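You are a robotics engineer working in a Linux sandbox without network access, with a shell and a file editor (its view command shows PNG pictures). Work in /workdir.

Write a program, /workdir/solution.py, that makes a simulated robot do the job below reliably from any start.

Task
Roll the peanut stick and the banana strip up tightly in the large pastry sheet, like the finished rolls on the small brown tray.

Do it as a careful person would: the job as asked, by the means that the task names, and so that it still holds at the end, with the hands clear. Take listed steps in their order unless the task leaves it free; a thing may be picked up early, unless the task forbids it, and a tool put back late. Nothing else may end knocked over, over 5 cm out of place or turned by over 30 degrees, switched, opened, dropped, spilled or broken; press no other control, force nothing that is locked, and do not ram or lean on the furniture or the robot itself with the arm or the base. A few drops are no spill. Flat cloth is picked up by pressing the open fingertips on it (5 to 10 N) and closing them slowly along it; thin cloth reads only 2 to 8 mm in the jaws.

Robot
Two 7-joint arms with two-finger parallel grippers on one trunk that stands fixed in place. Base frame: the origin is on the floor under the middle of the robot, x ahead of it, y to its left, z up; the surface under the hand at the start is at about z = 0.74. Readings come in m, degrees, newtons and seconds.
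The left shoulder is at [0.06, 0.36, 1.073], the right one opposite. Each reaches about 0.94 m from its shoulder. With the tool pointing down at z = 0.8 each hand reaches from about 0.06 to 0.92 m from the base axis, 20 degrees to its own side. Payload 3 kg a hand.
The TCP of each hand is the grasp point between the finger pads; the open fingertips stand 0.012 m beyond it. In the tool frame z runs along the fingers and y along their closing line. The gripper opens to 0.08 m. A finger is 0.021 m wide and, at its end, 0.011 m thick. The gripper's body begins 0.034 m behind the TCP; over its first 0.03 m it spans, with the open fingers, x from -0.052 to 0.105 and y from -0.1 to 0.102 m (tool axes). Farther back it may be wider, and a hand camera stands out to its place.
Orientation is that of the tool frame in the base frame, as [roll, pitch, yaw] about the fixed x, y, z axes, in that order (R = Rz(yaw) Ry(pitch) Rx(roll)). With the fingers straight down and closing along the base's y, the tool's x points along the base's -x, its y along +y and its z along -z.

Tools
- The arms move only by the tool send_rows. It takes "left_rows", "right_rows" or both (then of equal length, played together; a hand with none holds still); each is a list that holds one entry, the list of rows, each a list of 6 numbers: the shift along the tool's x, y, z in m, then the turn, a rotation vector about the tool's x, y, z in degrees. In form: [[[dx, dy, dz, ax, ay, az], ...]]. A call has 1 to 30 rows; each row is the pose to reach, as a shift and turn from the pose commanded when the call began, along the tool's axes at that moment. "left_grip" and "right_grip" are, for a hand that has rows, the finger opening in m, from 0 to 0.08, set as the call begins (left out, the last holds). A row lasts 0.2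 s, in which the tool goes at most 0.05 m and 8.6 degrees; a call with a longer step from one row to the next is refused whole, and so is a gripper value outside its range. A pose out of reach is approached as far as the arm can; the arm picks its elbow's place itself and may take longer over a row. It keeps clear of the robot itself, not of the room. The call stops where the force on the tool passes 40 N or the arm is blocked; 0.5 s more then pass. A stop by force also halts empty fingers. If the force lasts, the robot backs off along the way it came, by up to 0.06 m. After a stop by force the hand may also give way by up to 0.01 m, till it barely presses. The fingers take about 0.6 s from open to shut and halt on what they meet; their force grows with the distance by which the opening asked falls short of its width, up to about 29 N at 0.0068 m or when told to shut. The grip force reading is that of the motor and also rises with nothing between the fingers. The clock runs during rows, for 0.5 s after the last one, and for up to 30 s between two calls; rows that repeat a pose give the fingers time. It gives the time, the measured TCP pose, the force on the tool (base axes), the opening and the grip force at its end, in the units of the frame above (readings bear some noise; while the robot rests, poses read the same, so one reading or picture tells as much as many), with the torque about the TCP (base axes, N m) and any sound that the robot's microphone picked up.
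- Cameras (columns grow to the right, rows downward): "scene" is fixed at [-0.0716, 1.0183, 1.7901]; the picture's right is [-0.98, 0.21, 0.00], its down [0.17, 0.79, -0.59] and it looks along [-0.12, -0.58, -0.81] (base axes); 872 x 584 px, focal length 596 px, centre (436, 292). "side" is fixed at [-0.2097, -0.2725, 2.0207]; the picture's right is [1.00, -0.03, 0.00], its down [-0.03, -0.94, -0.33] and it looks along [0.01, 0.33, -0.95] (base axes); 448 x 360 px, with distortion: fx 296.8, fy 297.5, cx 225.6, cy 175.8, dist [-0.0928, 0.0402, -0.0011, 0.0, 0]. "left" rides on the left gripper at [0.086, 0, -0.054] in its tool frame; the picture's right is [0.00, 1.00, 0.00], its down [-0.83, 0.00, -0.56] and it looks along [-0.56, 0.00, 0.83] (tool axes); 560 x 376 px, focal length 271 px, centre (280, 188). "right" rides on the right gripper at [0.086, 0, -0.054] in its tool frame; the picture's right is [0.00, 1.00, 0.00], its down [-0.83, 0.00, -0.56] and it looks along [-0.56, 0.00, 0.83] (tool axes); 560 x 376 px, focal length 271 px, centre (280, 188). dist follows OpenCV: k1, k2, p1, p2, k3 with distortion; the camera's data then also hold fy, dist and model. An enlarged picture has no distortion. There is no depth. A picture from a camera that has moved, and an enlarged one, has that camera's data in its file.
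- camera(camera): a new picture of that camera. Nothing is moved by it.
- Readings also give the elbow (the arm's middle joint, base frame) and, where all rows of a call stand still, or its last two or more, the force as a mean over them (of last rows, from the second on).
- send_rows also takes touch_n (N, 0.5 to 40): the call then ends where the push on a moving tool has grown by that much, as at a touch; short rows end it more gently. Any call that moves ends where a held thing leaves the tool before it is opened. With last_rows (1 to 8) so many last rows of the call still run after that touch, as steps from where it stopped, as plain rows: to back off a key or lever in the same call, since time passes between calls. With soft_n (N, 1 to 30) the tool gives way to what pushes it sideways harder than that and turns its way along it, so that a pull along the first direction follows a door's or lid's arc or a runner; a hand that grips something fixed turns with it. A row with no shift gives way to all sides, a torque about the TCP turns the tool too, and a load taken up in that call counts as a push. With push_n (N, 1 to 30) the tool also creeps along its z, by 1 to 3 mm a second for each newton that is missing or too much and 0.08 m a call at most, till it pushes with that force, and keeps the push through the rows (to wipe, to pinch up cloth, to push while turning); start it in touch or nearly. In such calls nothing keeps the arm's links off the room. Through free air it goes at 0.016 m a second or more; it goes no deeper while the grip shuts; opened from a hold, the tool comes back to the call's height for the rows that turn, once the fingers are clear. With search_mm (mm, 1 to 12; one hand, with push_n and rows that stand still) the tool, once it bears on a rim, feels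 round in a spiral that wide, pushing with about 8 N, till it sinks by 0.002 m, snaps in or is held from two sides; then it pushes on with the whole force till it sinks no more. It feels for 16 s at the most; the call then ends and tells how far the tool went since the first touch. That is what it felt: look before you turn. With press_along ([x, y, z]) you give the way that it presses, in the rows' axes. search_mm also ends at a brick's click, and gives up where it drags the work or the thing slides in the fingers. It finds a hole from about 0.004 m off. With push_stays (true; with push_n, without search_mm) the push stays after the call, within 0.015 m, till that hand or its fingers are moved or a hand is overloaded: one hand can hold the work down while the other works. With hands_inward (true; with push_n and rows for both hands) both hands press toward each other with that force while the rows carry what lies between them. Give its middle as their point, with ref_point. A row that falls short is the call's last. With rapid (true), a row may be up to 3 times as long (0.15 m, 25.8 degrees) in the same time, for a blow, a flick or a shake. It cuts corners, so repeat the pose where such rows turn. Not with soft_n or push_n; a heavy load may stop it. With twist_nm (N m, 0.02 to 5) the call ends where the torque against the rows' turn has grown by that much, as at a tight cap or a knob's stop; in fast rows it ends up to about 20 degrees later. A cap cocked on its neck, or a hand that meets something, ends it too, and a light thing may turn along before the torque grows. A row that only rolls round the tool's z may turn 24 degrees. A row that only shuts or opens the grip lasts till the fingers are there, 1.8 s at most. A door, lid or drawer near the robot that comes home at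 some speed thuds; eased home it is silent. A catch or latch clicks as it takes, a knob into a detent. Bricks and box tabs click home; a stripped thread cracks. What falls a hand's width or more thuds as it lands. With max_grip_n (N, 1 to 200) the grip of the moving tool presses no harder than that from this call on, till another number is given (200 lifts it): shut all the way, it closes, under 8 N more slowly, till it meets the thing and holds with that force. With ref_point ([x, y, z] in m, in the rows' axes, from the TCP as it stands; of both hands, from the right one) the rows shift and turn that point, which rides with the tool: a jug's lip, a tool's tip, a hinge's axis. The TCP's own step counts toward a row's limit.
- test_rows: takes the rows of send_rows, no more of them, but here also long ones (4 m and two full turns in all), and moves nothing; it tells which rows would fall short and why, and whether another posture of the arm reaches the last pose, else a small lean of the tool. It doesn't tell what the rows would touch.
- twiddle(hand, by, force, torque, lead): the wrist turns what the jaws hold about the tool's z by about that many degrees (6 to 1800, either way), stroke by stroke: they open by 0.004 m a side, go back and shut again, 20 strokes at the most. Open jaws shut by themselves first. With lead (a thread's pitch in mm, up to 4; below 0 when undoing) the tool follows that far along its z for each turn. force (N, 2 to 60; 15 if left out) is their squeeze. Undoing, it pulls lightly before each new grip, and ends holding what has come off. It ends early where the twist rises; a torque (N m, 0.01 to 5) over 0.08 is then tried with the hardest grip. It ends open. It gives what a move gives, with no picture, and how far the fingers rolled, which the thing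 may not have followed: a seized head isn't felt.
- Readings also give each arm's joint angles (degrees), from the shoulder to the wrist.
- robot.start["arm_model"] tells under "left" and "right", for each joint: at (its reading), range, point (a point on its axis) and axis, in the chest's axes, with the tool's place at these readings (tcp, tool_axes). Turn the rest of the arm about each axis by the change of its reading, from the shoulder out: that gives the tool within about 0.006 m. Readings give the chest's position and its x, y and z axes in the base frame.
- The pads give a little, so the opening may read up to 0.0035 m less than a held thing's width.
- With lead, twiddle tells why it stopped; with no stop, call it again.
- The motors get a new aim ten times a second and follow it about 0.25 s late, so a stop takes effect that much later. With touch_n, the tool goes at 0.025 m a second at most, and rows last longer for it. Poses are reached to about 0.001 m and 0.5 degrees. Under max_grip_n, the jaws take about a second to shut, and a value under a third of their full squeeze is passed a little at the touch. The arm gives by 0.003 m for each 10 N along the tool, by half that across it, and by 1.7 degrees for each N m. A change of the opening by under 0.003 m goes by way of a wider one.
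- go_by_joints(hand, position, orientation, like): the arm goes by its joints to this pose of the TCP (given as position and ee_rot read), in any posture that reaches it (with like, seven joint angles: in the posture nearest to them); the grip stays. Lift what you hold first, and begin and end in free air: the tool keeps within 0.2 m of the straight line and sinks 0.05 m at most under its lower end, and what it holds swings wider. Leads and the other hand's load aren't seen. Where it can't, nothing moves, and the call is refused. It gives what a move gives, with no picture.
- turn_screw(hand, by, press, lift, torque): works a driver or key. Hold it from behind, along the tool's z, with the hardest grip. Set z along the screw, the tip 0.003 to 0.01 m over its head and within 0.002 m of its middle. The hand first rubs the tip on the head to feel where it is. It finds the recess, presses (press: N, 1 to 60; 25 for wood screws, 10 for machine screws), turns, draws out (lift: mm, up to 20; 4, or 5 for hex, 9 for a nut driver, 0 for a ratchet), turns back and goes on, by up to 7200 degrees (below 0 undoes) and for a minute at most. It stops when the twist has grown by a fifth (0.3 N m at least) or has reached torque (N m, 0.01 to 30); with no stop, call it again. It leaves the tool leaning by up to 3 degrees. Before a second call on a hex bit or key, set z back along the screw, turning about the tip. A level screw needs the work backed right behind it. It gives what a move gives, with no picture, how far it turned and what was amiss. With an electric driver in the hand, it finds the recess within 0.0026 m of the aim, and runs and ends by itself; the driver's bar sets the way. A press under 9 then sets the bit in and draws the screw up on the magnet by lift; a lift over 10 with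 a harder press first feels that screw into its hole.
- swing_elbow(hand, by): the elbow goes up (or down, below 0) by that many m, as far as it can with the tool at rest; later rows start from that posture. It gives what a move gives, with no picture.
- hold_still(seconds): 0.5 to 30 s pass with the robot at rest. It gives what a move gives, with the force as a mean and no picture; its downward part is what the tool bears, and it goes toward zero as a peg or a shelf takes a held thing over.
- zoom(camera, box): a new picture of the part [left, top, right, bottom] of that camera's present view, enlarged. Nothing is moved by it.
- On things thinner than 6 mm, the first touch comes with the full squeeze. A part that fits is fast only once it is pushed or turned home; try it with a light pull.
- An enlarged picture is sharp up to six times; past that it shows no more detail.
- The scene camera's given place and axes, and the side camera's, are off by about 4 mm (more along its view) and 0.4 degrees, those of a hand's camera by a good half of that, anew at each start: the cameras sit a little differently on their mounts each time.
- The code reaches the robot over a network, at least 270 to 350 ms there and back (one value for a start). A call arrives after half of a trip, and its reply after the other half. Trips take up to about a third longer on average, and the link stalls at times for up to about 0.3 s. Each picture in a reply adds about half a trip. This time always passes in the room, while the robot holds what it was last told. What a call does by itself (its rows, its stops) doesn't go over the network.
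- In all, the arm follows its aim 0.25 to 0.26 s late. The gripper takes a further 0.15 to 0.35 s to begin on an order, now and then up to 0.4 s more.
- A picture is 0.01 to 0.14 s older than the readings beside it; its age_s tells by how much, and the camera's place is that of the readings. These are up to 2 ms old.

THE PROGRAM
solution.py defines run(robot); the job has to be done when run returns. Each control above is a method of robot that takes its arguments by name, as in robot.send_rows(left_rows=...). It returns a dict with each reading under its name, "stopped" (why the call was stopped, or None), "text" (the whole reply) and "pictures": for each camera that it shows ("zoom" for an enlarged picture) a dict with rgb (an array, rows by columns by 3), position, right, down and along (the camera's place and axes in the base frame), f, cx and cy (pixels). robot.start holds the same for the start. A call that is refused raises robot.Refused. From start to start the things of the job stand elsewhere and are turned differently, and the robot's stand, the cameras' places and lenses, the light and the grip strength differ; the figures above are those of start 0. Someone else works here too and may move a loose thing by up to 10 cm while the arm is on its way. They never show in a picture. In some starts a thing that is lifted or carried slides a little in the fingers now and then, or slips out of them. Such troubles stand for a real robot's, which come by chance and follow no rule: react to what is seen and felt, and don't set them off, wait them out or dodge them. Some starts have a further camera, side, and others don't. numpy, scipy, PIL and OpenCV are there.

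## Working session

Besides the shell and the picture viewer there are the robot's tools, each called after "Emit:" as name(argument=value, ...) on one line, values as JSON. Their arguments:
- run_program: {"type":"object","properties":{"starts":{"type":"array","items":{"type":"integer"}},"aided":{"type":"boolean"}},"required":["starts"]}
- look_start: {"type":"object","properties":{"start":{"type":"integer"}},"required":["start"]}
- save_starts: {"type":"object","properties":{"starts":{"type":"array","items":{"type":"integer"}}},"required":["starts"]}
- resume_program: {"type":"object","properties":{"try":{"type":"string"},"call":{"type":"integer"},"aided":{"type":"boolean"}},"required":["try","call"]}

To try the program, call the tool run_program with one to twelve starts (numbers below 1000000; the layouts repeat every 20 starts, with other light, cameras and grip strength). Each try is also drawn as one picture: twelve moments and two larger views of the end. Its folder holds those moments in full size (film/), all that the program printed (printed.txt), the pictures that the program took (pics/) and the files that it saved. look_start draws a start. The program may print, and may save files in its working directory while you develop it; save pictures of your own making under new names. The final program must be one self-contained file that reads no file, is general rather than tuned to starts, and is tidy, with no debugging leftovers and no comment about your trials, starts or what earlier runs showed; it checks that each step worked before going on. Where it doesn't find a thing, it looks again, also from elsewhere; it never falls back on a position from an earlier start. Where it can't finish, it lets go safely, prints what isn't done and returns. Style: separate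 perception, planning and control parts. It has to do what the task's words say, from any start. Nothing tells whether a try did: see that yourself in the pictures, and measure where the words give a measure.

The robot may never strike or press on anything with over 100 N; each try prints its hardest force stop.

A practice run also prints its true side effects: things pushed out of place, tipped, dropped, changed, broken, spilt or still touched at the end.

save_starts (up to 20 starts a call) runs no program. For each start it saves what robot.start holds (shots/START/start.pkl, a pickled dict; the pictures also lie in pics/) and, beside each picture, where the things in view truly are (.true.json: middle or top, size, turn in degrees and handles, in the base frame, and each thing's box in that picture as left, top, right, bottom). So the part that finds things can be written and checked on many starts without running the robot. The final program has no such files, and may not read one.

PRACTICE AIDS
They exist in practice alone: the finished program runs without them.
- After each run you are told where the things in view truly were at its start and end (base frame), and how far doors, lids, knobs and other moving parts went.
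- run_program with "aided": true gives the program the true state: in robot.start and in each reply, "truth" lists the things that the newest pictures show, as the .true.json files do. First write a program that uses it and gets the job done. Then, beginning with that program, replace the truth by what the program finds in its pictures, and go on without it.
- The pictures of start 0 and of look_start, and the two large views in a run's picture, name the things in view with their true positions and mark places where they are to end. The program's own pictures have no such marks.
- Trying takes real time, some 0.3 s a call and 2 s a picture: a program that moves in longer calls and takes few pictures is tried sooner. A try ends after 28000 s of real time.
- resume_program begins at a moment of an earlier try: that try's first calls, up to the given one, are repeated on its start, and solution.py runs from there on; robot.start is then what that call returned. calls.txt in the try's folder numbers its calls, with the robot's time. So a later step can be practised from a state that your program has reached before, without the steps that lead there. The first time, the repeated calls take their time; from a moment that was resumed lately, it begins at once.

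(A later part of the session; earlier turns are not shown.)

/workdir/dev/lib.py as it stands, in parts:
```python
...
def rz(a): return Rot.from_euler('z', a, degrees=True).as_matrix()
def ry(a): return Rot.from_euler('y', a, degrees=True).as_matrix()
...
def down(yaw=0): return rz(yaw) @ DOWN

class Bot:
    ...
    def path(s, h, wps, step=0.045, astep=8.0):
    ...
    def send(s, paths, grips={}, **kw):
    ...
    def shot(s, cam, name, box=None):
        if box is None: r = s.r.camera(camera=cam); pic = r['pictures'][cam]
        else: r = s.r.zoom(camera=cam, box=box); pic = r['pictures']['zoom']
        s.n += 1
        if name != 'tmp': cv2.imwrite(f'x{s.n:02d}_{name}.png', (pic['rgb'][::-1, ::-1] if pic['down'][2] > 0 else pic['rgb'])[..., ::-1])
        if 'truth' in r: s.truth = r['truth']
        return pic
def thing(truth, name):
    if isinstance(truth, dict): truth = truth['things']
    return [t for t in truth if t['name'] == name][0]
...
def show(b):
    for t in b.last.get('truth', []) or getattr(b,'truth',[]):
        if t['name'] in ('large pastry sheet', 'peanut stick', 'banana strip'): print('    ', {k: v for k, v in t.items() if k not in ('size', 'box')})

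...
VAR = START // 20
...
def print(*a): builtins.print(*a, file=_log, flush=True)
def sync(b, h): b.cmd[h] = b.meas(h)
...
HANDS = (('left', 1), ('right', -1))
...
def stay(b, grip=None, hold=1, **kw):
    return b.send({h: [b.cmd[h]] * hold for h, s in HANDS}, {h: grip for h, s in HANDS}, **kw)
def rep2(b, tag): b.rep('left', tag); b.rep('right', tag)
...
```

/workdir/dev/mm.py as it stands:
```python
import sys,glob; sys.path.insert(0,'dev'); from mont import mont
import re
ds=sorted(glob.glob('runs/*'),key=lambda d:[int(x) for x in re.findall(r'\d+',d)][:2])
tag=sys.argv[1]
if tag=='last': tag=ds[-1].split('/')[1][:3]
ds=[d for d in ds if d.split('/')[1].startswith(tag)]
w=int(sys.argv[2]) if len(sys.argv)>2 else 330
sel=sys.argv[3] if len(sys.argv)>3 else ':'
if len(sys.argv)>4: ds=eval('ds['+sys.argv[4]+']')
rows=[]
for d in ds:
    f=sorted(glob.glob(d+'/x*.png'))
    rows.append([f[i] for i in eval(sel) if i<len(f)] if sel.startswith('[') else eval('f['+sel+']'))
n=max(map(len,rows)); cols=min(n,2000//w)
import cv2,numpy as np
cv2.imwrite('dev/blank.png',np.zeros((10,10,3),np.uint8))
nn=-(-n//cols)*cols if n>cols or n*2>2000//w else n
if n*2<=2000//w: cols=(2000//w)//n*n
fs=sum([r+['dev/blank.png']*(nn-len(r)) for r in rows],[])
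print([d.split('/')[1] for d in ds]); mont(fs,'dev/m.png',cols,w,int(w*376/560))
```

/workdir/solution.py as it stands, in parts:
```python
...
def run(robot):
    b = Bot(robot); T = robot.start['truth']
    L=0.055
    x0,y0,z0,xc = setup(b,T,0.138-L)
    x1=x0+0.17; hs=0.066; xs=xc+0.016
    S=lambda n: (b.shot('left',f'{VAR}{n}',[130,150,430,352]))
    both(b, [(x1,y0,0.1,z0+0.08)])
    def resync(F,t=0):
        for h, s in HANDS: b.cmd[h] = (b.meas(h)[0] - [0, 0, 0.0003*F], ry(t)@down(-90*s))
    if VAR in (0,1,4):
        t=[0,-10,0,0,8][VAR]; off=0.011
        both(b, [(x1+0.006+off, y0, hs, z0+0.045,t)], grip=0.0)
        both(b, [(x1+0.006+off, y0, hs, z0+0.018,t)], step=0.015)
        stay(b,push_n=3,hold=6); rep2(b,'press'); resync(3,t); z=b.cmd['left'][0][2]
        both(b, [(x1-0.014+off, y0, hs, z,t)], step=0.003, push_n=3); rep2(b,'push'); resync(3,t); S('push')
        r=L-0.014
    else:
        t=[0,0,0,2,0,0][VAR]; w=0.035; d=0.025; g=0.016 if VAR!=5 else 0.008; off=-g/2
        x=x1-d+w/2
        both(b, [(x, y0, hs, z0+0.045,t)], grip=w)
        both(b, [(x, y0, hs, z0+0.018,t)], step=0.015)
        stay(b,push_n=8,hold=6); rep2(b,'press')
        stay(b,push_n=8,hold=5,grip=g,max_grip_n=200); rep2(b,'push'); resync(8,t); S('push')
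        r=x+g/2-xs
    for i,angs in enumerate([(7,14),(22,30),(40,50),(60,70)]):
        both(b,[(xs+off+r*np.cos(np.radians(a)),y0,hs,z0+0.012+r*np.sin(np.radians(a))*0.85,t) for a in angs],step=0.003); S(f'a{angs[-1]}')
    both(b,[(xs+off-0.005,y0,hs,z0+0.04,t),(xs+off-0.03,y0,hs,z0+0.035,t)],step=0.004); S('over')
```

View /workdir/dev/m.png

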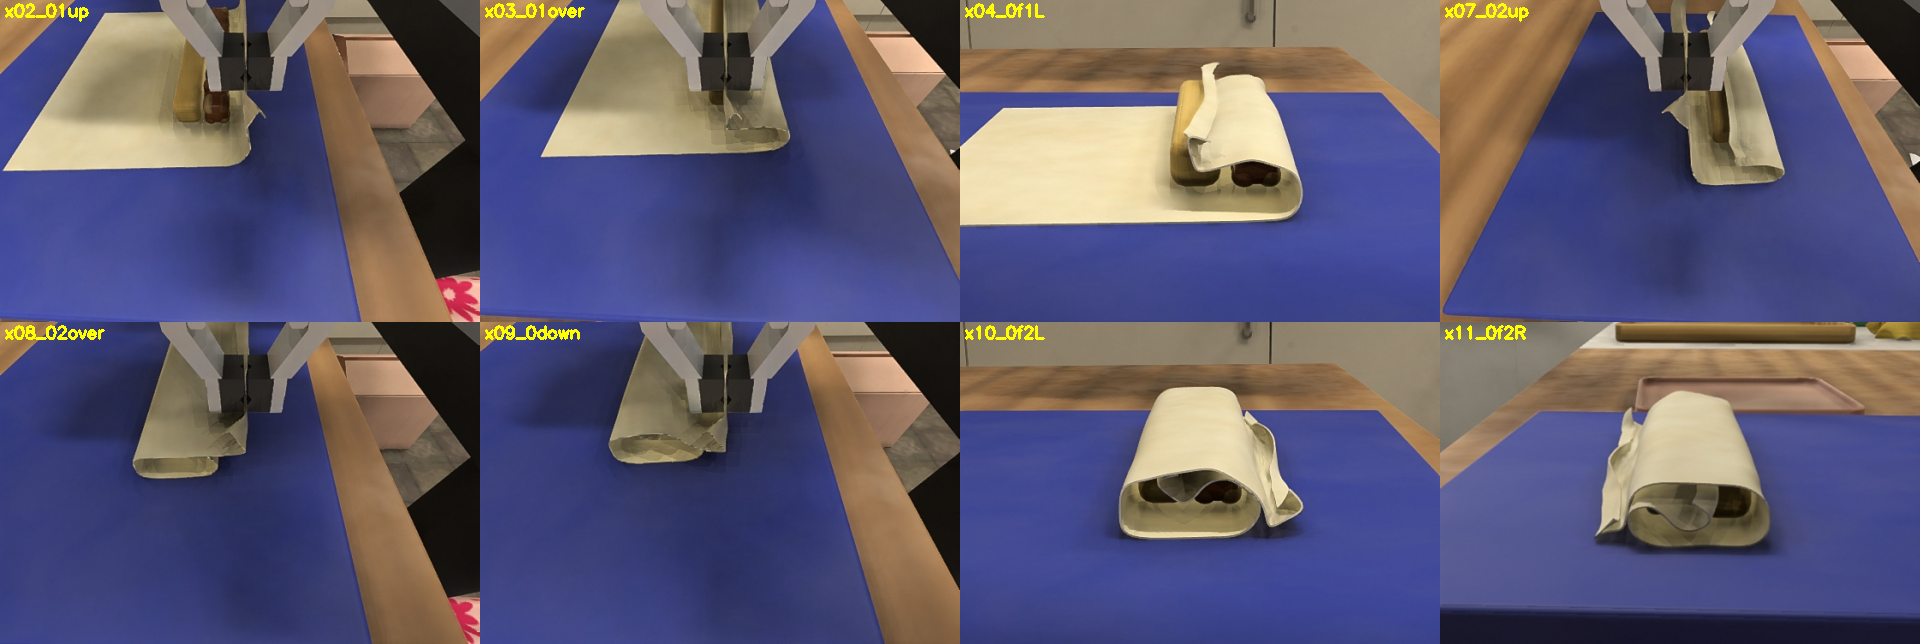

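View /workdir/runs/008_start0/film.png

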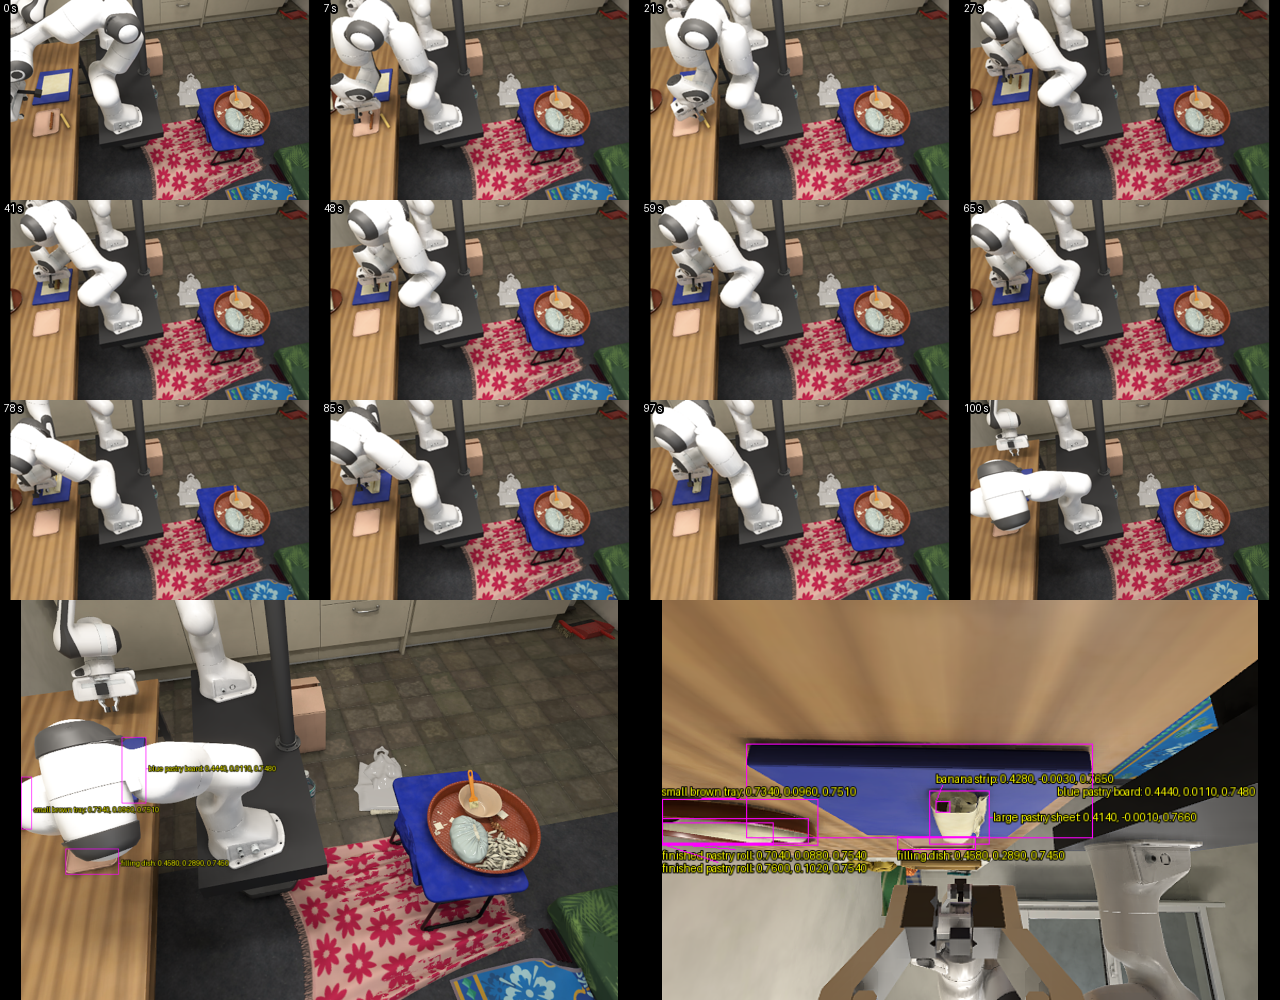

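```bash
cd /workdir; python3 - <<'E'
import json,glob,numpy as np
for s in range(20):
    T={}
    for f in sorted(glob.glob(f'shots/{s}/pics/*.true.json')):
        j=json.load(open(f)); 
        for t in (j['things'] if isinstance(j,dict) else j): T[t['name']]=t
    sh=T.get('large pastry sheet'); b=T.get('blue pastry board')
    c=np.array(sh['corners']); a=np.radians(b['yaw']+90); u=np.array([np.cos(a),np.sin(a)])
    d=(c[:,:2]-np.array(b['centre'][:2]))@u
    print(s, sh['centre'], b['centre'], b['yaw'], 'over near mm', np.round(1000*(-0.11-d[2:])), 'z', c[2:,2])
E
python3 -c "
import json;print(json.load(open('/workdir/shots/0/pics/000_scene.true.json')))" | cut -c1-2500
```

```text
0 [0.429, 0.0, 0.756] [0.444, 0.011, 0.748] -93.0 over near mm [ -6. -15.] z [0.756 0.756]
1 [0.429, -0.15, 0.756] [0.47, -0.147, 0.748] -96.0 over near mm [21.  6.] z [0.745 0.756]
2 [0.429, -0.1, 0.756] [0.467, -0.097, 0.748] -83.0 over near mm [ 2. 21.] z [0.756 0.746]
3 [0.479, -0.05, 0.756] [0.475, -0.047, 0.748] -89.0 over near mm [-30. -27.] z [0.756 0.756]
4 [0.429, 0.0, 0.756] [0.441, 0.01, 0.748] -86.0 over near mm [-18.  -7.] z [0.756 0.756]
5 [0.429, 0.0, 0.756] [0.461, 0.012, 0.748] -86.0 over near mm [ 2. 13.] z [0.756 0.755]
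6 [0.479, -0.15, 0.756] [0.512, -0.154, 0.748] -98.0 over near mm [18. -4.] z [0.752 0.756]
7 [0.479, -0.05, 0.756] [0.509, -0.038, 0.748] -87.0 over near mm [ 1. 10.] z [0.756 0.756]
8 [0.479, -0.05, 0.756] [0.49, -0.032, 0.748] -90.0 over near mm [-14. -14.] z [0.756 0.756]
9 [0.329, 0.0, 0.756] [0.362, -0.003, 0.748] -91.0 over near mm [10.  7.] z [0.756 0.756]
10 [0.479, -0.05, 0.755] [0.526, -0.041, 0.748] -86.0 over near mm [15. 22.] z [0.75 0.74]
11 [0.329, 0.0, 0.756] [0.363, 0.007, 0.748] -90.0 over near mm [9. 9.] z [0.756 0.756]
12 [0.329, 0.0, 0.756] [0.345, 0.007, 0.748] -92.0 over near mm [ -6. -12.] z [0.756 0.756]
13 [0.379, 0.05, 0.756] [0.39, 0.053, 0.748] -84.0 over near mm [-23.  -5.] z [0.756 0.756]
14 [0.479, -0.05, 0.756] [0.5, -0.045, 0.748] -93.0 over near mm [ 0. -9.] z [0.756 0.756]
15 [0.479, -0.05, 0.756] [0.483, -0.054, 0.748] -88.0 over near mm [-24. -18.] z [0.756 0.756]
16 [0.479, -0.1, 0.756] [0.496, -0.098, 0.748] -98.0 over near mm [  3. -21.] z [0.756 0.756]
17 [0.429, -0.1, 0.756] [0.447, -0.106, 0.748] -89.0 over near mm [-9. -6.] z [0.756 0.756]
18 [0.479, -0.1, 0.756] [0.511, -0.104, 0.748] -80.0 over near mm [-10.  19.] z [0.756 0.753]
19 [0.479, -0.05, 0.756] [0.473, -0.039, 0.748] -90.0 over near mm [-31. -31.] z [0.756 0.756]
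{'time_s': 0.0, 'things': [{'name': 'large pastry sheet', 'centre': [0.429, 0.0, 0.756], 'corners': [[0.514, -0.085, 0.756], [0.514, 0.085, 0.756], [0.344, 0.085, 0.756], [0.344, -0.085, 0.756]], 'top_z': 0.756, 'box': [90, 211, 173, 279]}, {'name': 'peanut stick', 'centre': [0.43, 0.288, 0.752], 'size': [0.12, 0.016, 0.016], 'yaw': -89.0, 'tilt': 0, 'foot_top_z': [0.744, 0.76], 'box': [113, 326, 127, 379]}, {'name': 'banana strip', 'centre': [0.353, 0.304, 0.748], 'size': [0.12, 0.016, 0.016], 'yaw': -64.0, 'tilt': 0, 'foot_top_z': [0.74, 0.756], 'box': [145, 331, 175, 376]}, {'name': 'blue pastry board', 'centre': [0.444, 0.011, 0.748], 'size': [0.28, 0.22, 0.016], 'yaw': -93.0, 'tilt': 0, 'foot_top_z': [0.74, 0.756], 'box': [63, 200, 182, 309]}, {'name': 'filling dish', 'centre': [0.458, 0.289, 0.745], 'size': [0.17, 0.14, 0.01], 'yaw': -89.0, 'tilt': 0, 'foot_top_z': [0.74, 0.75], 'box': [65, 316, 145, 400]}, {'name': 'finished pastry roll', 'centre': [0.704, 0.088, 0.754], 'size': [0.17, 0.036, 0.02], 'yaw': -73.0, 'tilt': 2, 'foot_top_z': [0.743, 0.765]}, {'name': 'small brown tray', 'centre': [0.734, 0.096, 0.751], 'size': [0.22, 0.22, 0.023], 'yaw': -76.0, 'tilt': 0, 'foot_top_z': [0.74, 0.763]}, {'name': 'finished pastry roll', 'centre': [0.76, 0.102, 0.754], 'size': [0.17, 0.036, 0.02], 'yaw': -80.0, 'tilt': 2, 'foot_top_z': [0.743, 0.765]}]}
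```

```bash
cd /workdir; cat > dev/lib3.py <<'E'

class Fr:
    def __init__(s, o, yaw): s.o=np.array([o[0],o[1],0.756]); s.yaw=yaw; s.R=rz(yaw)
    def P(s,u,v,z): return s.o+s.R@np.array([u,v,z])
    def inv(s,p): p=np.array(p,float); return (p-s.o)@s.R
def two(b,F,wps,hs,grip=None,step=0.045,astep=8.0,hold=0,v0=0.0,**kw):
    """wps: (u,z,tilt) of the TCP"""
    paths={h:b.path(h,[(F.P(w[0],v0+s*hs,w[1]),F.R@ry(w[2] if len(w)>2 else 0)@down(-90*s)) for w in wps],step,astep) for h,s in HANDS}
    n=max(map(len,paths.values()))+hold
    paths={h:p+[p[-1]]*(n-len(p)) for h,p in paths.items()}
    return b.send(paths,{h:grip for h in paths},**kw)
def tipw(u,z,th,w,s):
    """TCP waypoint for the outer finger's inner tip corner at (u,z); s=+1 near edge"""
    t=np.radians(th)
    return (u+s*(np.cos(t)*w/2-0.012*np.sin(t)), z+np.sin(t)*w/2+0.012*np.cos(t), -s*th)
def board_frame(T):
    bd=thing(T,'blue pastry board'); return Fr(bd['centre'],bd['yaw']+90)
def corners(b,F,fresh=True):
    if fresh: b.shot('left','tmp')
    return F.inv(thing(b.truth,'large pastry sheet')['corners'])
def drag(b,F,u,v0,du,dv=0,dyaw=0,hs=0.062,w=0.04,N=4):
    two(b,F,[(u,0.05)],hs,grip=w,v0=v0)
    two(b,F,[(u,0.016)],hs,step=0.015,v0=v0)
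    stay(b,push_n=N,hold=5); rep2(b,'dragpress')
    c=F.P(u,v0,0); n=max(2,int(abs(du)/0.006)+1,int(abs(dyaw)/3)+1); paths={}
    for h,s in HANDS:
        p,R=b.cmd[h]
        paths[h]=[(c+rz(dyaw*i/n)@(p-c)+F.R@np.array([du,dv,0])*i/n, rz(dyaw*i/n)@R) for i in range(1,n+1)]
    b.send(paths,{},push_n=N); rep2(b,'dragged')
    b.send({h:b.path(h,[(b.cmd[h][0]+[0,0,0.03],b.cmd[h][1])],0.015) for h,s in HANDS})
    for h,s in HANDS: sync(b,h)
def zs(b,name,h='left'):
    return b.shot(h,name,[160,80,400,241])
def scoop(b,F,e,s,over,th,w,hs,v0,S):
    t=np.tan(np.radians(th)); dz=0.009
    u1=e-s*(over-dz*t)
    two(b,F,[tipw(u1-s*0.006,0.04,th,w,s)],hs,grip=w,v0=v0)
    two(b,F,[tipw(u1-s*0.006,-dz,th,w,s)],hs,step=0.012,v0=v0); rep2(b,'low'); S('low')
    two(b,F,[tipw(u1+s*0.001,-dz,th,w,s),tipw(min(s*(u1-e)+0.003,-0.003)*s+e,-0.003,th,w,s),tipw(e-s*0.002,0.003,th,w,s)],hs,step=0.003,v0=v0); rep2(b,'mid'); S('mid')
    two(b,F,[tipw(e+s*0.003,0.004,th,w,s)],hs,step=0.003,v0=v0); S('lip')
    two(b,F,[tipw(e+s*0.003,0.004,th,w,s),tipw(e+s*0.006,0.004,th,0,s)],hs,step=0.005,v0=v0,grip=0.0,max_grip_n=200,hold=3); rep2(b,'shut'); S('shut')
E
cat > dev/e10.py <<'E'
def run(robot):
    b = Bot(robot); T = robot.start['truth']; b.truth=T; F=board_frame(T)
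    th,w,s=[(25,0.03,1),(15,0.045,1),(35,0.025,1),(8,0.075,1),(15,0.045,-1),(20,0.035,1)][VAR]
    c=corners(b,F,False); v0=c[:,1].mean(); hs=0.064
    two(b,F,[(-0.03,0.12)],0.1,v0=v0)
    over=0.011
    if s<0: drag(b,F,c[:,0].mean(),v0,0.11+over-c[:2,0].mean())
    if VAR==5: drag(b,F,c[:,0].mean(),v0,-0.11-0.013-c[2:,0].mean())
    c=corners(b,F); print(c); over=(-0.11-c[2:,0].mean()) if s>0 else c[:2,0].mean()-0.11
    S=lambda n: zs(b,f'{VAR}{n}')
    e=-0.11*s
    scoop(b,F,e,s,over,th,w,hs,v0,S)
    two(b,F,[(e+s*0.02,0.04,-s*th),(e+s*0.05,0.065,0)],hs,step=0.01,v0=v0); rep2(b,'up'); b.shot('left',f'{VAR}up')
    two(b,F,[(e+s*0.09,0.04,0)],hs,step=0.01,v0=v0)
    stay(b,grip=0.012,hold=2)
    two(b,F,[(e+s*0.09,0.1,0)],hs,step=0.015,v0=v0); b.shot('left',f'{VAR}end'); show(b)
E
cat dev/lib.py dev/lib2.py dev/lib3.py dev/e10.py > solution.py
```

```text
(no output)
```

Emit:
run_program(starts=[11,31,51,71,91,111], aided=true)

```text
start 11: the program ran to its end; ended at 25 s after 17 calls; force stops 0; side effects: none; picture: runs/012_start11/film.png
truly, at the start (base frame, m): large pastry sheet middle [0.329, 0.0, 0.756]; peanut stick middle [0.268, 0.223, 0.748], turned -97.0 degrees; banana strip middle [0.525, 0.34, 0.748], turned -92.0 degrees; finished pastry roll middle [0.6, 0.015, 0.754], turned -99.0 degrees; blue pastry board middle [0.363, 0.007, 0.748], turned -90.0 degrees; small brown tray middle [0.63, 0.009, 0.751], turned -102.0 degrees; finished pastry roll middle [0.657, 0.003, 0.754], turned -106.0 degrees; filling dish middle [0.385, 0.26, 0.745], turned -90.0 degrees
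truly, at the end (base frame, m): large pastry sheet middle [0.351, 0.0, 0.757]; peanut stick middle [0.268, 0.223, 0.748], turned -97.0 degrees; banana strip middle [0.525, 0.34, 0.748], turned -92.0 degrees; blue pastry board middle [0.363, 0.007, 0.748], turned -90.0 degrees; filling dish middle [0.385, 0.26, 0.745], turned -90.0 degrees; finished pastry roll middle [0.6, 0.015, 0.754], turned -99.0 degrees; small brown tray middle [0.63, 0.009, 0.751], turned -102.0 degrees; finished pastry roll middle [0.657, 0.003, 0.754], turned -106.0 degrees

start 31: the program ran to its end; ended at 26 s after 17 calls; force stops 0; side effects: none; picture: runs/012_start31/film.png
truly, at the start (base frame, m): large pastry sheet middle [0.329, 0.0, 0.756]; peanut stick middle [0.268, 0.223, 0.748], turned -97.0 degrees; banana strip middle [0.525, 0.34, 0.748], turned -92.0 degrees; finished pastry roll middle [0.6, 0.015, 0.754], turned -99.0 degrees; blue pastry board middle [0.363, 0.007, 0.748], turned -90.0 degrees; small brown tray middle [0.63, 0.009, 0.751], turned -102.0 degrees; finished pastry roll middle [0.657, 0.003, 0.754], turned -106.0 degrees; filling dish middle [0.385, 0.26, 0.745], turned -90.0 degrees
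truly, at the end (base frame, m): large pastry sheet middle [0.33, 0.0, 0.757]; peanut stick middle [0.268, 0.223, 0.748], turned -97.0 degrees; banana strip middle [0.525, 0.34, 0.748], turned -92.0 degrees; blue pastry board middle [0.363, 0.007, 0.748], turned -90.0 degrees; filling dish middle [0.385, 0.26, 0.745], turned -90.0 degrees; finished pastry roll middle [0.6, 0.015, 0.754], turned -99.0 degrees; small brown tray middle [0.63, 0.009, 0.751], turned -102.0 degrees; finished pastry roll middle [0.657, 0.003, 0.754], turned -106.0 degrees

start 51: the program ran to its end; ended at 29 s after 17 calls; force stops 0; side effects: none; picture: runs/012_start51/film.png
truly, at the start (base frame, m): large pastry sheet middle [0.329, 0.0, 0.756]; peanut stick middle [0.268, 0.223, 0.748], turned -97.0 degrees; banana strip middle [0.525, 0.34, 0.748], turned -92.0 degrees; filling dish middle [0.385, 0.26, 0.745], turned -90.0 degrees; finished pastry roll middle [0.6, 0.015, 0.754], turned -99.0 degrees; finished pastry roll middle [0.657, 0.003, 0.754], turned -106.0 degrees; small brown tray middle [0.63, 0.009, 0.751], turned -102.0 degrees; blue pastry board middle [0.363, 0.007, 0.748], turned -90.0 degrees
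truly, at the end (base frame, m): large pastry sheet middle [0.329, 0.0, 0.756]; peanut stick middle [0.268, 0.223, 0.748], turned -97.0 degrees; banana strip middle [0.525, 0.34, 0.748], turned -92.0 degrees; blue pastry board middle [0.363, 0.007, 0.748], turned -90.0 degrees; filling dish middle [0.385, 0.26, 0.745], turned -90.0 degrees; finished pastry roll middle [0.6, 0.015, 0.754], turned -99.0 degrees; small brown tray middle [0.63, 0.009, 0.751], turned -102.0 degrees; finished pastry roll middle [0.657, 0.003, 0.754], turned -106.0 degrees

start 71: the program ran to its end; ended at 25 s after 17 calls; force stops 0; side effects: none; picture: runs/012_start71/film.png
truly, at the start (base frame, m): large pastry sheet middle [0.329, 0.0, 0.756]; peanut stick middle [0.268, 0.223, 0.748], turned -97.0 degrees; banana strip middle [0.525, 0.34, 0.748], turned -92.0 degrees; finished pastry roll middle [0.657, 0.003, 0.754], turned -106.0 degrees; finished pastry roll middle [0.6, 0.015, 0.754], turned -99.0 degrees; small brown tray middle [0.63, 0.009, 0.751], turned -102.0 degrees; filling dish middle [0.385, 0.26, 0.745], turned -90.0 degrees; blue pastry board middle [0.363, 0.007, 0.748], turned -90.0 degrees
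truly, at the end (base frame, m): large pastry sheet middle [0.331, 0.0, 0.757]; peanut stick middle [0.268, 0.223, 0.748], turned -97.0 degrees; banana strip middle [0.525, 0.34, 0.748], turned -92.0 degrees; blue pastry board middle [0.363, 0.007, 0.748], turned -90.0 degrees; filling dish middle [0.385, 0.26, 0.745], turned -90.0 degrees; finished pastry roll middle [0.6, 0.015, 0.754], turned -99.0 degrees; small brown tray middle [0.63, 0.009, 0.751], turned -102.0 degrees; finished pastry roll middle [0.657, 0.003, 0.754], turned -106.0 degrees

start 91: the program ran to its end; ended at 37 s after 22 calls; force stops 2, the hardest at 42 N; side effects: none; picture: runs/012_start91/film.png
truly, at the start (base frame, m): large pastry sheet middle [0.329, 0.0, 0.756]; peanut stick middle [0.268, 0.223, 0.748], turned -97.0 degrees; banana strip middle [0.525, 0.34, 0.748], turned -92.0 degrees; finished pastry roll middle [0.657, 0.003, 0.754], turned -106.0 degrees; finished pastry roll middle [0.6, 0.015, 0.754], turned -99.0 degrees; small brown tray middle [0.63, 0.009, 0.751], turned -102.0 degrees; filling dish middle [0.385, 0.26, 0.745], turned -90.0 degrees; blue pastry board middle [0.363, 0.007, 0.748], turned -90.0 degrees
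truly, at the end (base frame, m): large pastry sheet middle [0.338, 0.0, 0.756]; peanut stick middle [0.268, 0.223, 0.748], turned -97.0 degrees; banana strip middle [0.525, 0.34, 0.748], turned -92.0 degrees; blue pastry board middle [0.369, 0.007, 0.748], turned -90.0 degrees; filling dish middle [0.385, 0.26, 0.745], turned -90.0 degrees; finished pastry roll middle [0.6, 0.015, 0.754], turned -99.0 degrees; small brown tray middle [0.63, 0.009, 0.751], turned -102.0 degrees; finished pastry roll middle [0.657, 0.003, 0.754], turned -106.0 degrees

start 111: the program ran to its end; ended at 33 s after 22 calls; force stops 0; side effects: none; picture: runs/012_start111/film.png
truly, at the start (base frame, m): large pastry sheet middle [0.329, 0.0, 0.756]; peanut stick middle [0.268, 0.223, 0.748], turned -97.0 degrees; banana strip middle [0.525, 0.34, 0.748], turned -92.0 degrees; finished pastry roll middle [0.6, 0.015, 0.754], turned -99.0 degrees; small brown tray middle [0.63, 0.009, 0.751], turned -102.0 degrees; finished pastry roll middle [0.657, 0.003, 0.754], turned -106.0 degrees; blue pastry board middle [0.363, 0.007, 0.748], turned -90.0 degrees; filling dish middle [0.385, 0.26, 0.745], turned -90.0 degrees
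truly, at the end (base frame, m): large pastry sheet middle [0.349, 0.0, 0.758]; peanut stick middle [0.268, 0.223, 0.748], turned -97.0 degrees; banana strip middle [0.525, 0.34, 0.748], turned -92.0 degrees; blue pastry board middle [0.363, 0.007, 0.748], turned -90.0 degrees; filling dish middle [0.385, 0.26, 0.745], turned -90.0 degrees; finished pastry roll middle [0.6, 0.015, 0.754], turned -99.0 degrees; small brown tray middle [0.63, 0.009, 0.751], turned -102.0 degrees; finished pastry roll middle [0.657, 0.003, 0.754], turned -106.0 degrees
```

```bash
cd /workdir; python3 dev/mm.py last 330; for d in runs/012*; do echo $d; cut -c1-200 $d/log.txt | grep -v "right p" | grep -v "stick\|strip"; done
```

```text
['012_start11', '012_start31', '012_start51', '012_start71', '012_start91', '012_start111']
runs/012_start11
[[ 0.051 -0.092  0.   ]
 [ 0.051  0.078  0.   ]
 [-0.119  0.078  0.   ]
 [-0.119 -0.092  0.   ]]
[7.8] low left p [0.2527, 0.0643, 0.7638] [154.9, 0.1, 90.2] F [0.1, 0.0, -0.4] w 0.0305 gf 0.0 err mm [ 2.   0.3 -0.4]
[11.0] mid left p [0.2601, 0.0642, 0.7752] [155.0, 0.1, 90.2] F [0.4, -0.7, 0.7] w 0.0305 gf 0.0 err mm [ 0.6  0.2 -1. ]
[15.9] shut left p [0.2551, 0.0634, 0.7706] [155.0, 0.1, 90.2] F [0.0, -0.7, -0.1] w 0.0014 gf 35.2 err mm [ 1.2 -0.6 -0.3]
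[18.9] up left p [0.3027, 0.0631, 0.8207] [-179.9, 0.0, 90.1] F [-0.3, -0.4, -0.2] w 0.0014 gf 34.5 err mm [-0.3 -0.9 -0.3]
     {'name': 'large pastry sheet', 'centre': [0.351, 0.0, 0.757], 'corners': [[0.414, -0.085, 0.756], [0.413, 0.085, 0.756], [0.305, 0.085, 0.76], [0.306, -0.084, 0.76]], 'top_z': 0.766}
runs/012_start111
[8.6] dragpress left p [0.3286, 0.0622, 0.769] [179.9, 0.0, 90.1] F [-0.9, 2.3, 8.8] w 0.0402 gf 0.4 err mm [0. 0. 0.]
[9.9] dragged left p [0.326, 0.0625, 0.7691] [179.9, 0.1, 90.1] F [1.2, -0.4, 2.7] w 0.0398 gf 0.0 err mm [0. 0. 0.]
[[ 0.05  -0.092  0.   ]
 [ 0.05   0.078  0.   ]
 [-0.12   0.078  0.   ]
 [-0.12  -0.092  0.   ]]
[16.1] low left p [0.2528, 0.0638, 0.7641] [160.0, 0.0, 89.8] F [-0.6, 1.0, -0.2] w 0.035 gf 0.0 err mm [ 0.2 -0.2 -0.2]
[19.3] mid left p [0.2629, 0.0635, 0.7764] [160.1, 0.0, 89.8] F [0.0, -0.5, 0.6] w 0.035 gf 0.0 err mm [-0.4 -0.5  0.1]
[24.2] shut left p [0.2548, 0.064, 0.7718] [160.1, 0.0, 89.8] F [-0.3, -0.1, -0.8] w 0.0003 gf 37.9 err mm [-0.1  0.   0.5]
[27.2] up left p [0.3028, 0.0634, 0.8216] [-179.9, 0.1, 90.0] F [0.3, 0.9, -0.2] w 0.0003 gf 38.4 err mm [-0.2 -0.6  0.6]
     {'name': 'large pastry sheet', 'centre': [0.349, 0.0, 0.758], 'corners': [[0.413, -0.085, 0.756], [0.413, 0.085, 0.756], [0.305, 0.085, 0.76], [0.305, -0.085, 0.759]], 'top_z': 0.765}
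runs/012_start31
[[ 0.051 -0.092  0.   ]
 [ 0.051  0.078  0.   ]
 [-0.119  0.078  0.   ]
 [-0.119 -0.092  0.   ]]
[7.8] low left p [0.2598, 0.0638, 0.7638] [165.1, 0.1, 90.0] F [0.6, 0.1, -0.4] w 0.0452 gf 0.1 err mm [ 0.8 -0.2 -0.6]
[11.1] mid left p [0.2695, 0.0643, 0.7759] [165.1, 0.1, 90.1] F [0.3, -1.5, 1.2] w 0.0452 gf 0.1 err mm [-0.1  0.3 -0.5]
[16.7] shut left p [0.2561, 0.0645, 0.7713] [165.1, 0.1, 90.1] F [0.7, 0.8, 0.3] w 0.0 gf 31.0 err mm [ 0.2  0.5 -0.3]
[19.6] up left p [0.3034, 0.0644, 0.8204] [-179.9, -0.1, 90.0] F [-0.4, -0.4, -1.3] w 0.0 gf 30.9 err mm [ 0.4  0.4 -0.6]
     {'name': 'large pastry sheet', 'centre': [0.33, 0.0, 0.757], 'corners': [[0.414, -0.085, 0.756], [0.414, 0.085, 0.756], [0.262, 0.084, 0.76], [0.267, -0.083, 0.762]], 'top_z': 0.77}
runs/012_start51
[[ 0.051 -0.092  0.   ]
 [ 0.051  0.078  0.   ]
 [-0.119  0.078  0.   ]
 [-0.119 -0.092  0.   ]]
[7.7] low left p [0.2483, 0.0646, 0.7737] [145.0, 0.1, 90.0] F [-0.4, -0.2, -1.2] w 0.0248 gf 0.0 err mm [0.6 0.6 9.7]
[13.3] mid left p [0.2556, 0.0647, 0.7862] [145.0, 0.1, 90.0] F [0.0, 0.8, -0.1] w 0.0248 gf 0.1 err mm [ 1.2  0.7 10.2]
[18.2] shut left p [0.2523, 0.0657, 0.78] [145.0, 0.1, 90.0] F [-0.4, -0.4, 0.3] w 0.0 gf 25.3 err mm [ 0.2  1.7 10.2]
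[21.6] up left p [0.3036, 0.0653, 0.8315] [-180.0, 0.0, 90.0] F [0.5, 0.8, 0.4] w 0.0 gf 24.2 err mm [ 0.6  1.3 10.5]
     {'name': 'large pastry sheet', 'centre': [0.329, 0.0, 0.756], 'corners': [[0.414, -0.085, 0.756], [0.414, 0.085, 0.756], [0.244, 0.085, 0.755], [0.244, -0.085, 0.756]], 'top_z': 0.757}
runs/012_start71
[[ 0.051 -0.092  0.   ]
 [ 0.051  0.078  0.   ]
 [-0.119  0.078  0.   ]
 [-0.119 -0.092  0.   ]]
[7.1] low left p [0.2743, 0.0646, 0.7633] [171.8, 0.0, 89.8] F [-4.1, 2.7, 12.7] w 0.0751 gf 0.2 err mm [-0.4  0.6 -0.8]
[10.2] mid left p [0.2866, 0.0646, 0.7757] [172.0, 0.0, 89.8] F [-1.6, 0.4, 0.3] w 0.0752 gf 0.0 err mm [ 0.1  0.6 -0.4]
[16.4] shut left p [0.2577, 0.0643, 0.7721] [171.9, 0.0, 89.8] F [-1.0, -0.3, 0.2] w 0.0 gf 23.8 err mm [0.4 0.3 0.2]
[19.1] up left p [0.3036, 0.0632, 0.8209] [179.9, 0.1, 89.8] F [-0.5, -0.1, 0.3] w 0.0 gf 23.5 err mm [ 0.6 -0.8 -0.1]
     {'name': 'large pastry sheet', 'centre': [0.331, 0.0, 0.757], 'corners': [[0.414, -0.085, 0.756], [0.414, 0.085, 0.756], [0.264, 0.085, 0.756], [0.269, -0.084, 0.757]], 'top_z': 0.771}
runs/012_start91
[8.6] dragpress left p [0.3283, 0.0623, 0.7692] [180.0, 0.1, 90.1] F [-0.9, 1.8, 7.0] w 0.0397 gf 0.2 err mm [0. 0. 0.]
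STOP stopped in row 4 (left hand): the force on the tool passed its limit at 40 N (the readings are from after the stop); the commanded pose is now the measured one
[10.1] dragged left p [0.3395, 0.0624, 0.7692] [180.0, 0.0, 90.1] F [1.1, 0.5, 1.5] w 0.0397 gf 0.1 err mm [0. 0. 0.]
[[ 0.054 -0.091  0.   ]
 [ 0.053  0.079  0.   ]
 [-0.117  0.077  0.   ]
 [-0.114 -0.093  0.   ]]
[16.8] low left p [0.4015, 0.0621, 0.7752] [-166.4, -0.3, 89.8] F [-7.0, 7.6, 28.5] w 0.0425 gf 0.0 err mm [ 0.  -1.9 10.8]
STOP stopped in row 10 (left hand): the force on the tool passed its limit at 42 N (the readings are from after the stop); the commanded pose is now the measured one
[20.1] mid left p [0.4047, 0.0625, 0.7755] [-166.6, -0.3, 89.8] F [0.9, -0.4, 0.5] w 0.0405 gf 0.1 err mm [0. 0. 0.]
[28.4] shut left p [0.4693, 0.0637, 0.7702] [-164.4, -0.1, 89.9] F [-0.5, -0.9, 2.7] w 0.0001 gf 23.6 err mm [-0.8 -0.3 -1.4]
[31.2] up left p [0.4226, 0.0639, 0.819] [-179.3, 0.0, 90.2] F [-0.2, 0.2, 0.7] w 0.0001 gf 23.3 err mm [-0.4 -0.1 -2. ]
     {'name': 'large pastry sheet', 'centre': [0.338, 0.0, 0.756], 'corners': [[0.423, -0.084, 0.756], [0.422, 0.086, 0.756], [0.252, 0.084, 0.756], [0.254, -0.086, 0.756]], 'top_z': 0.756}
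```

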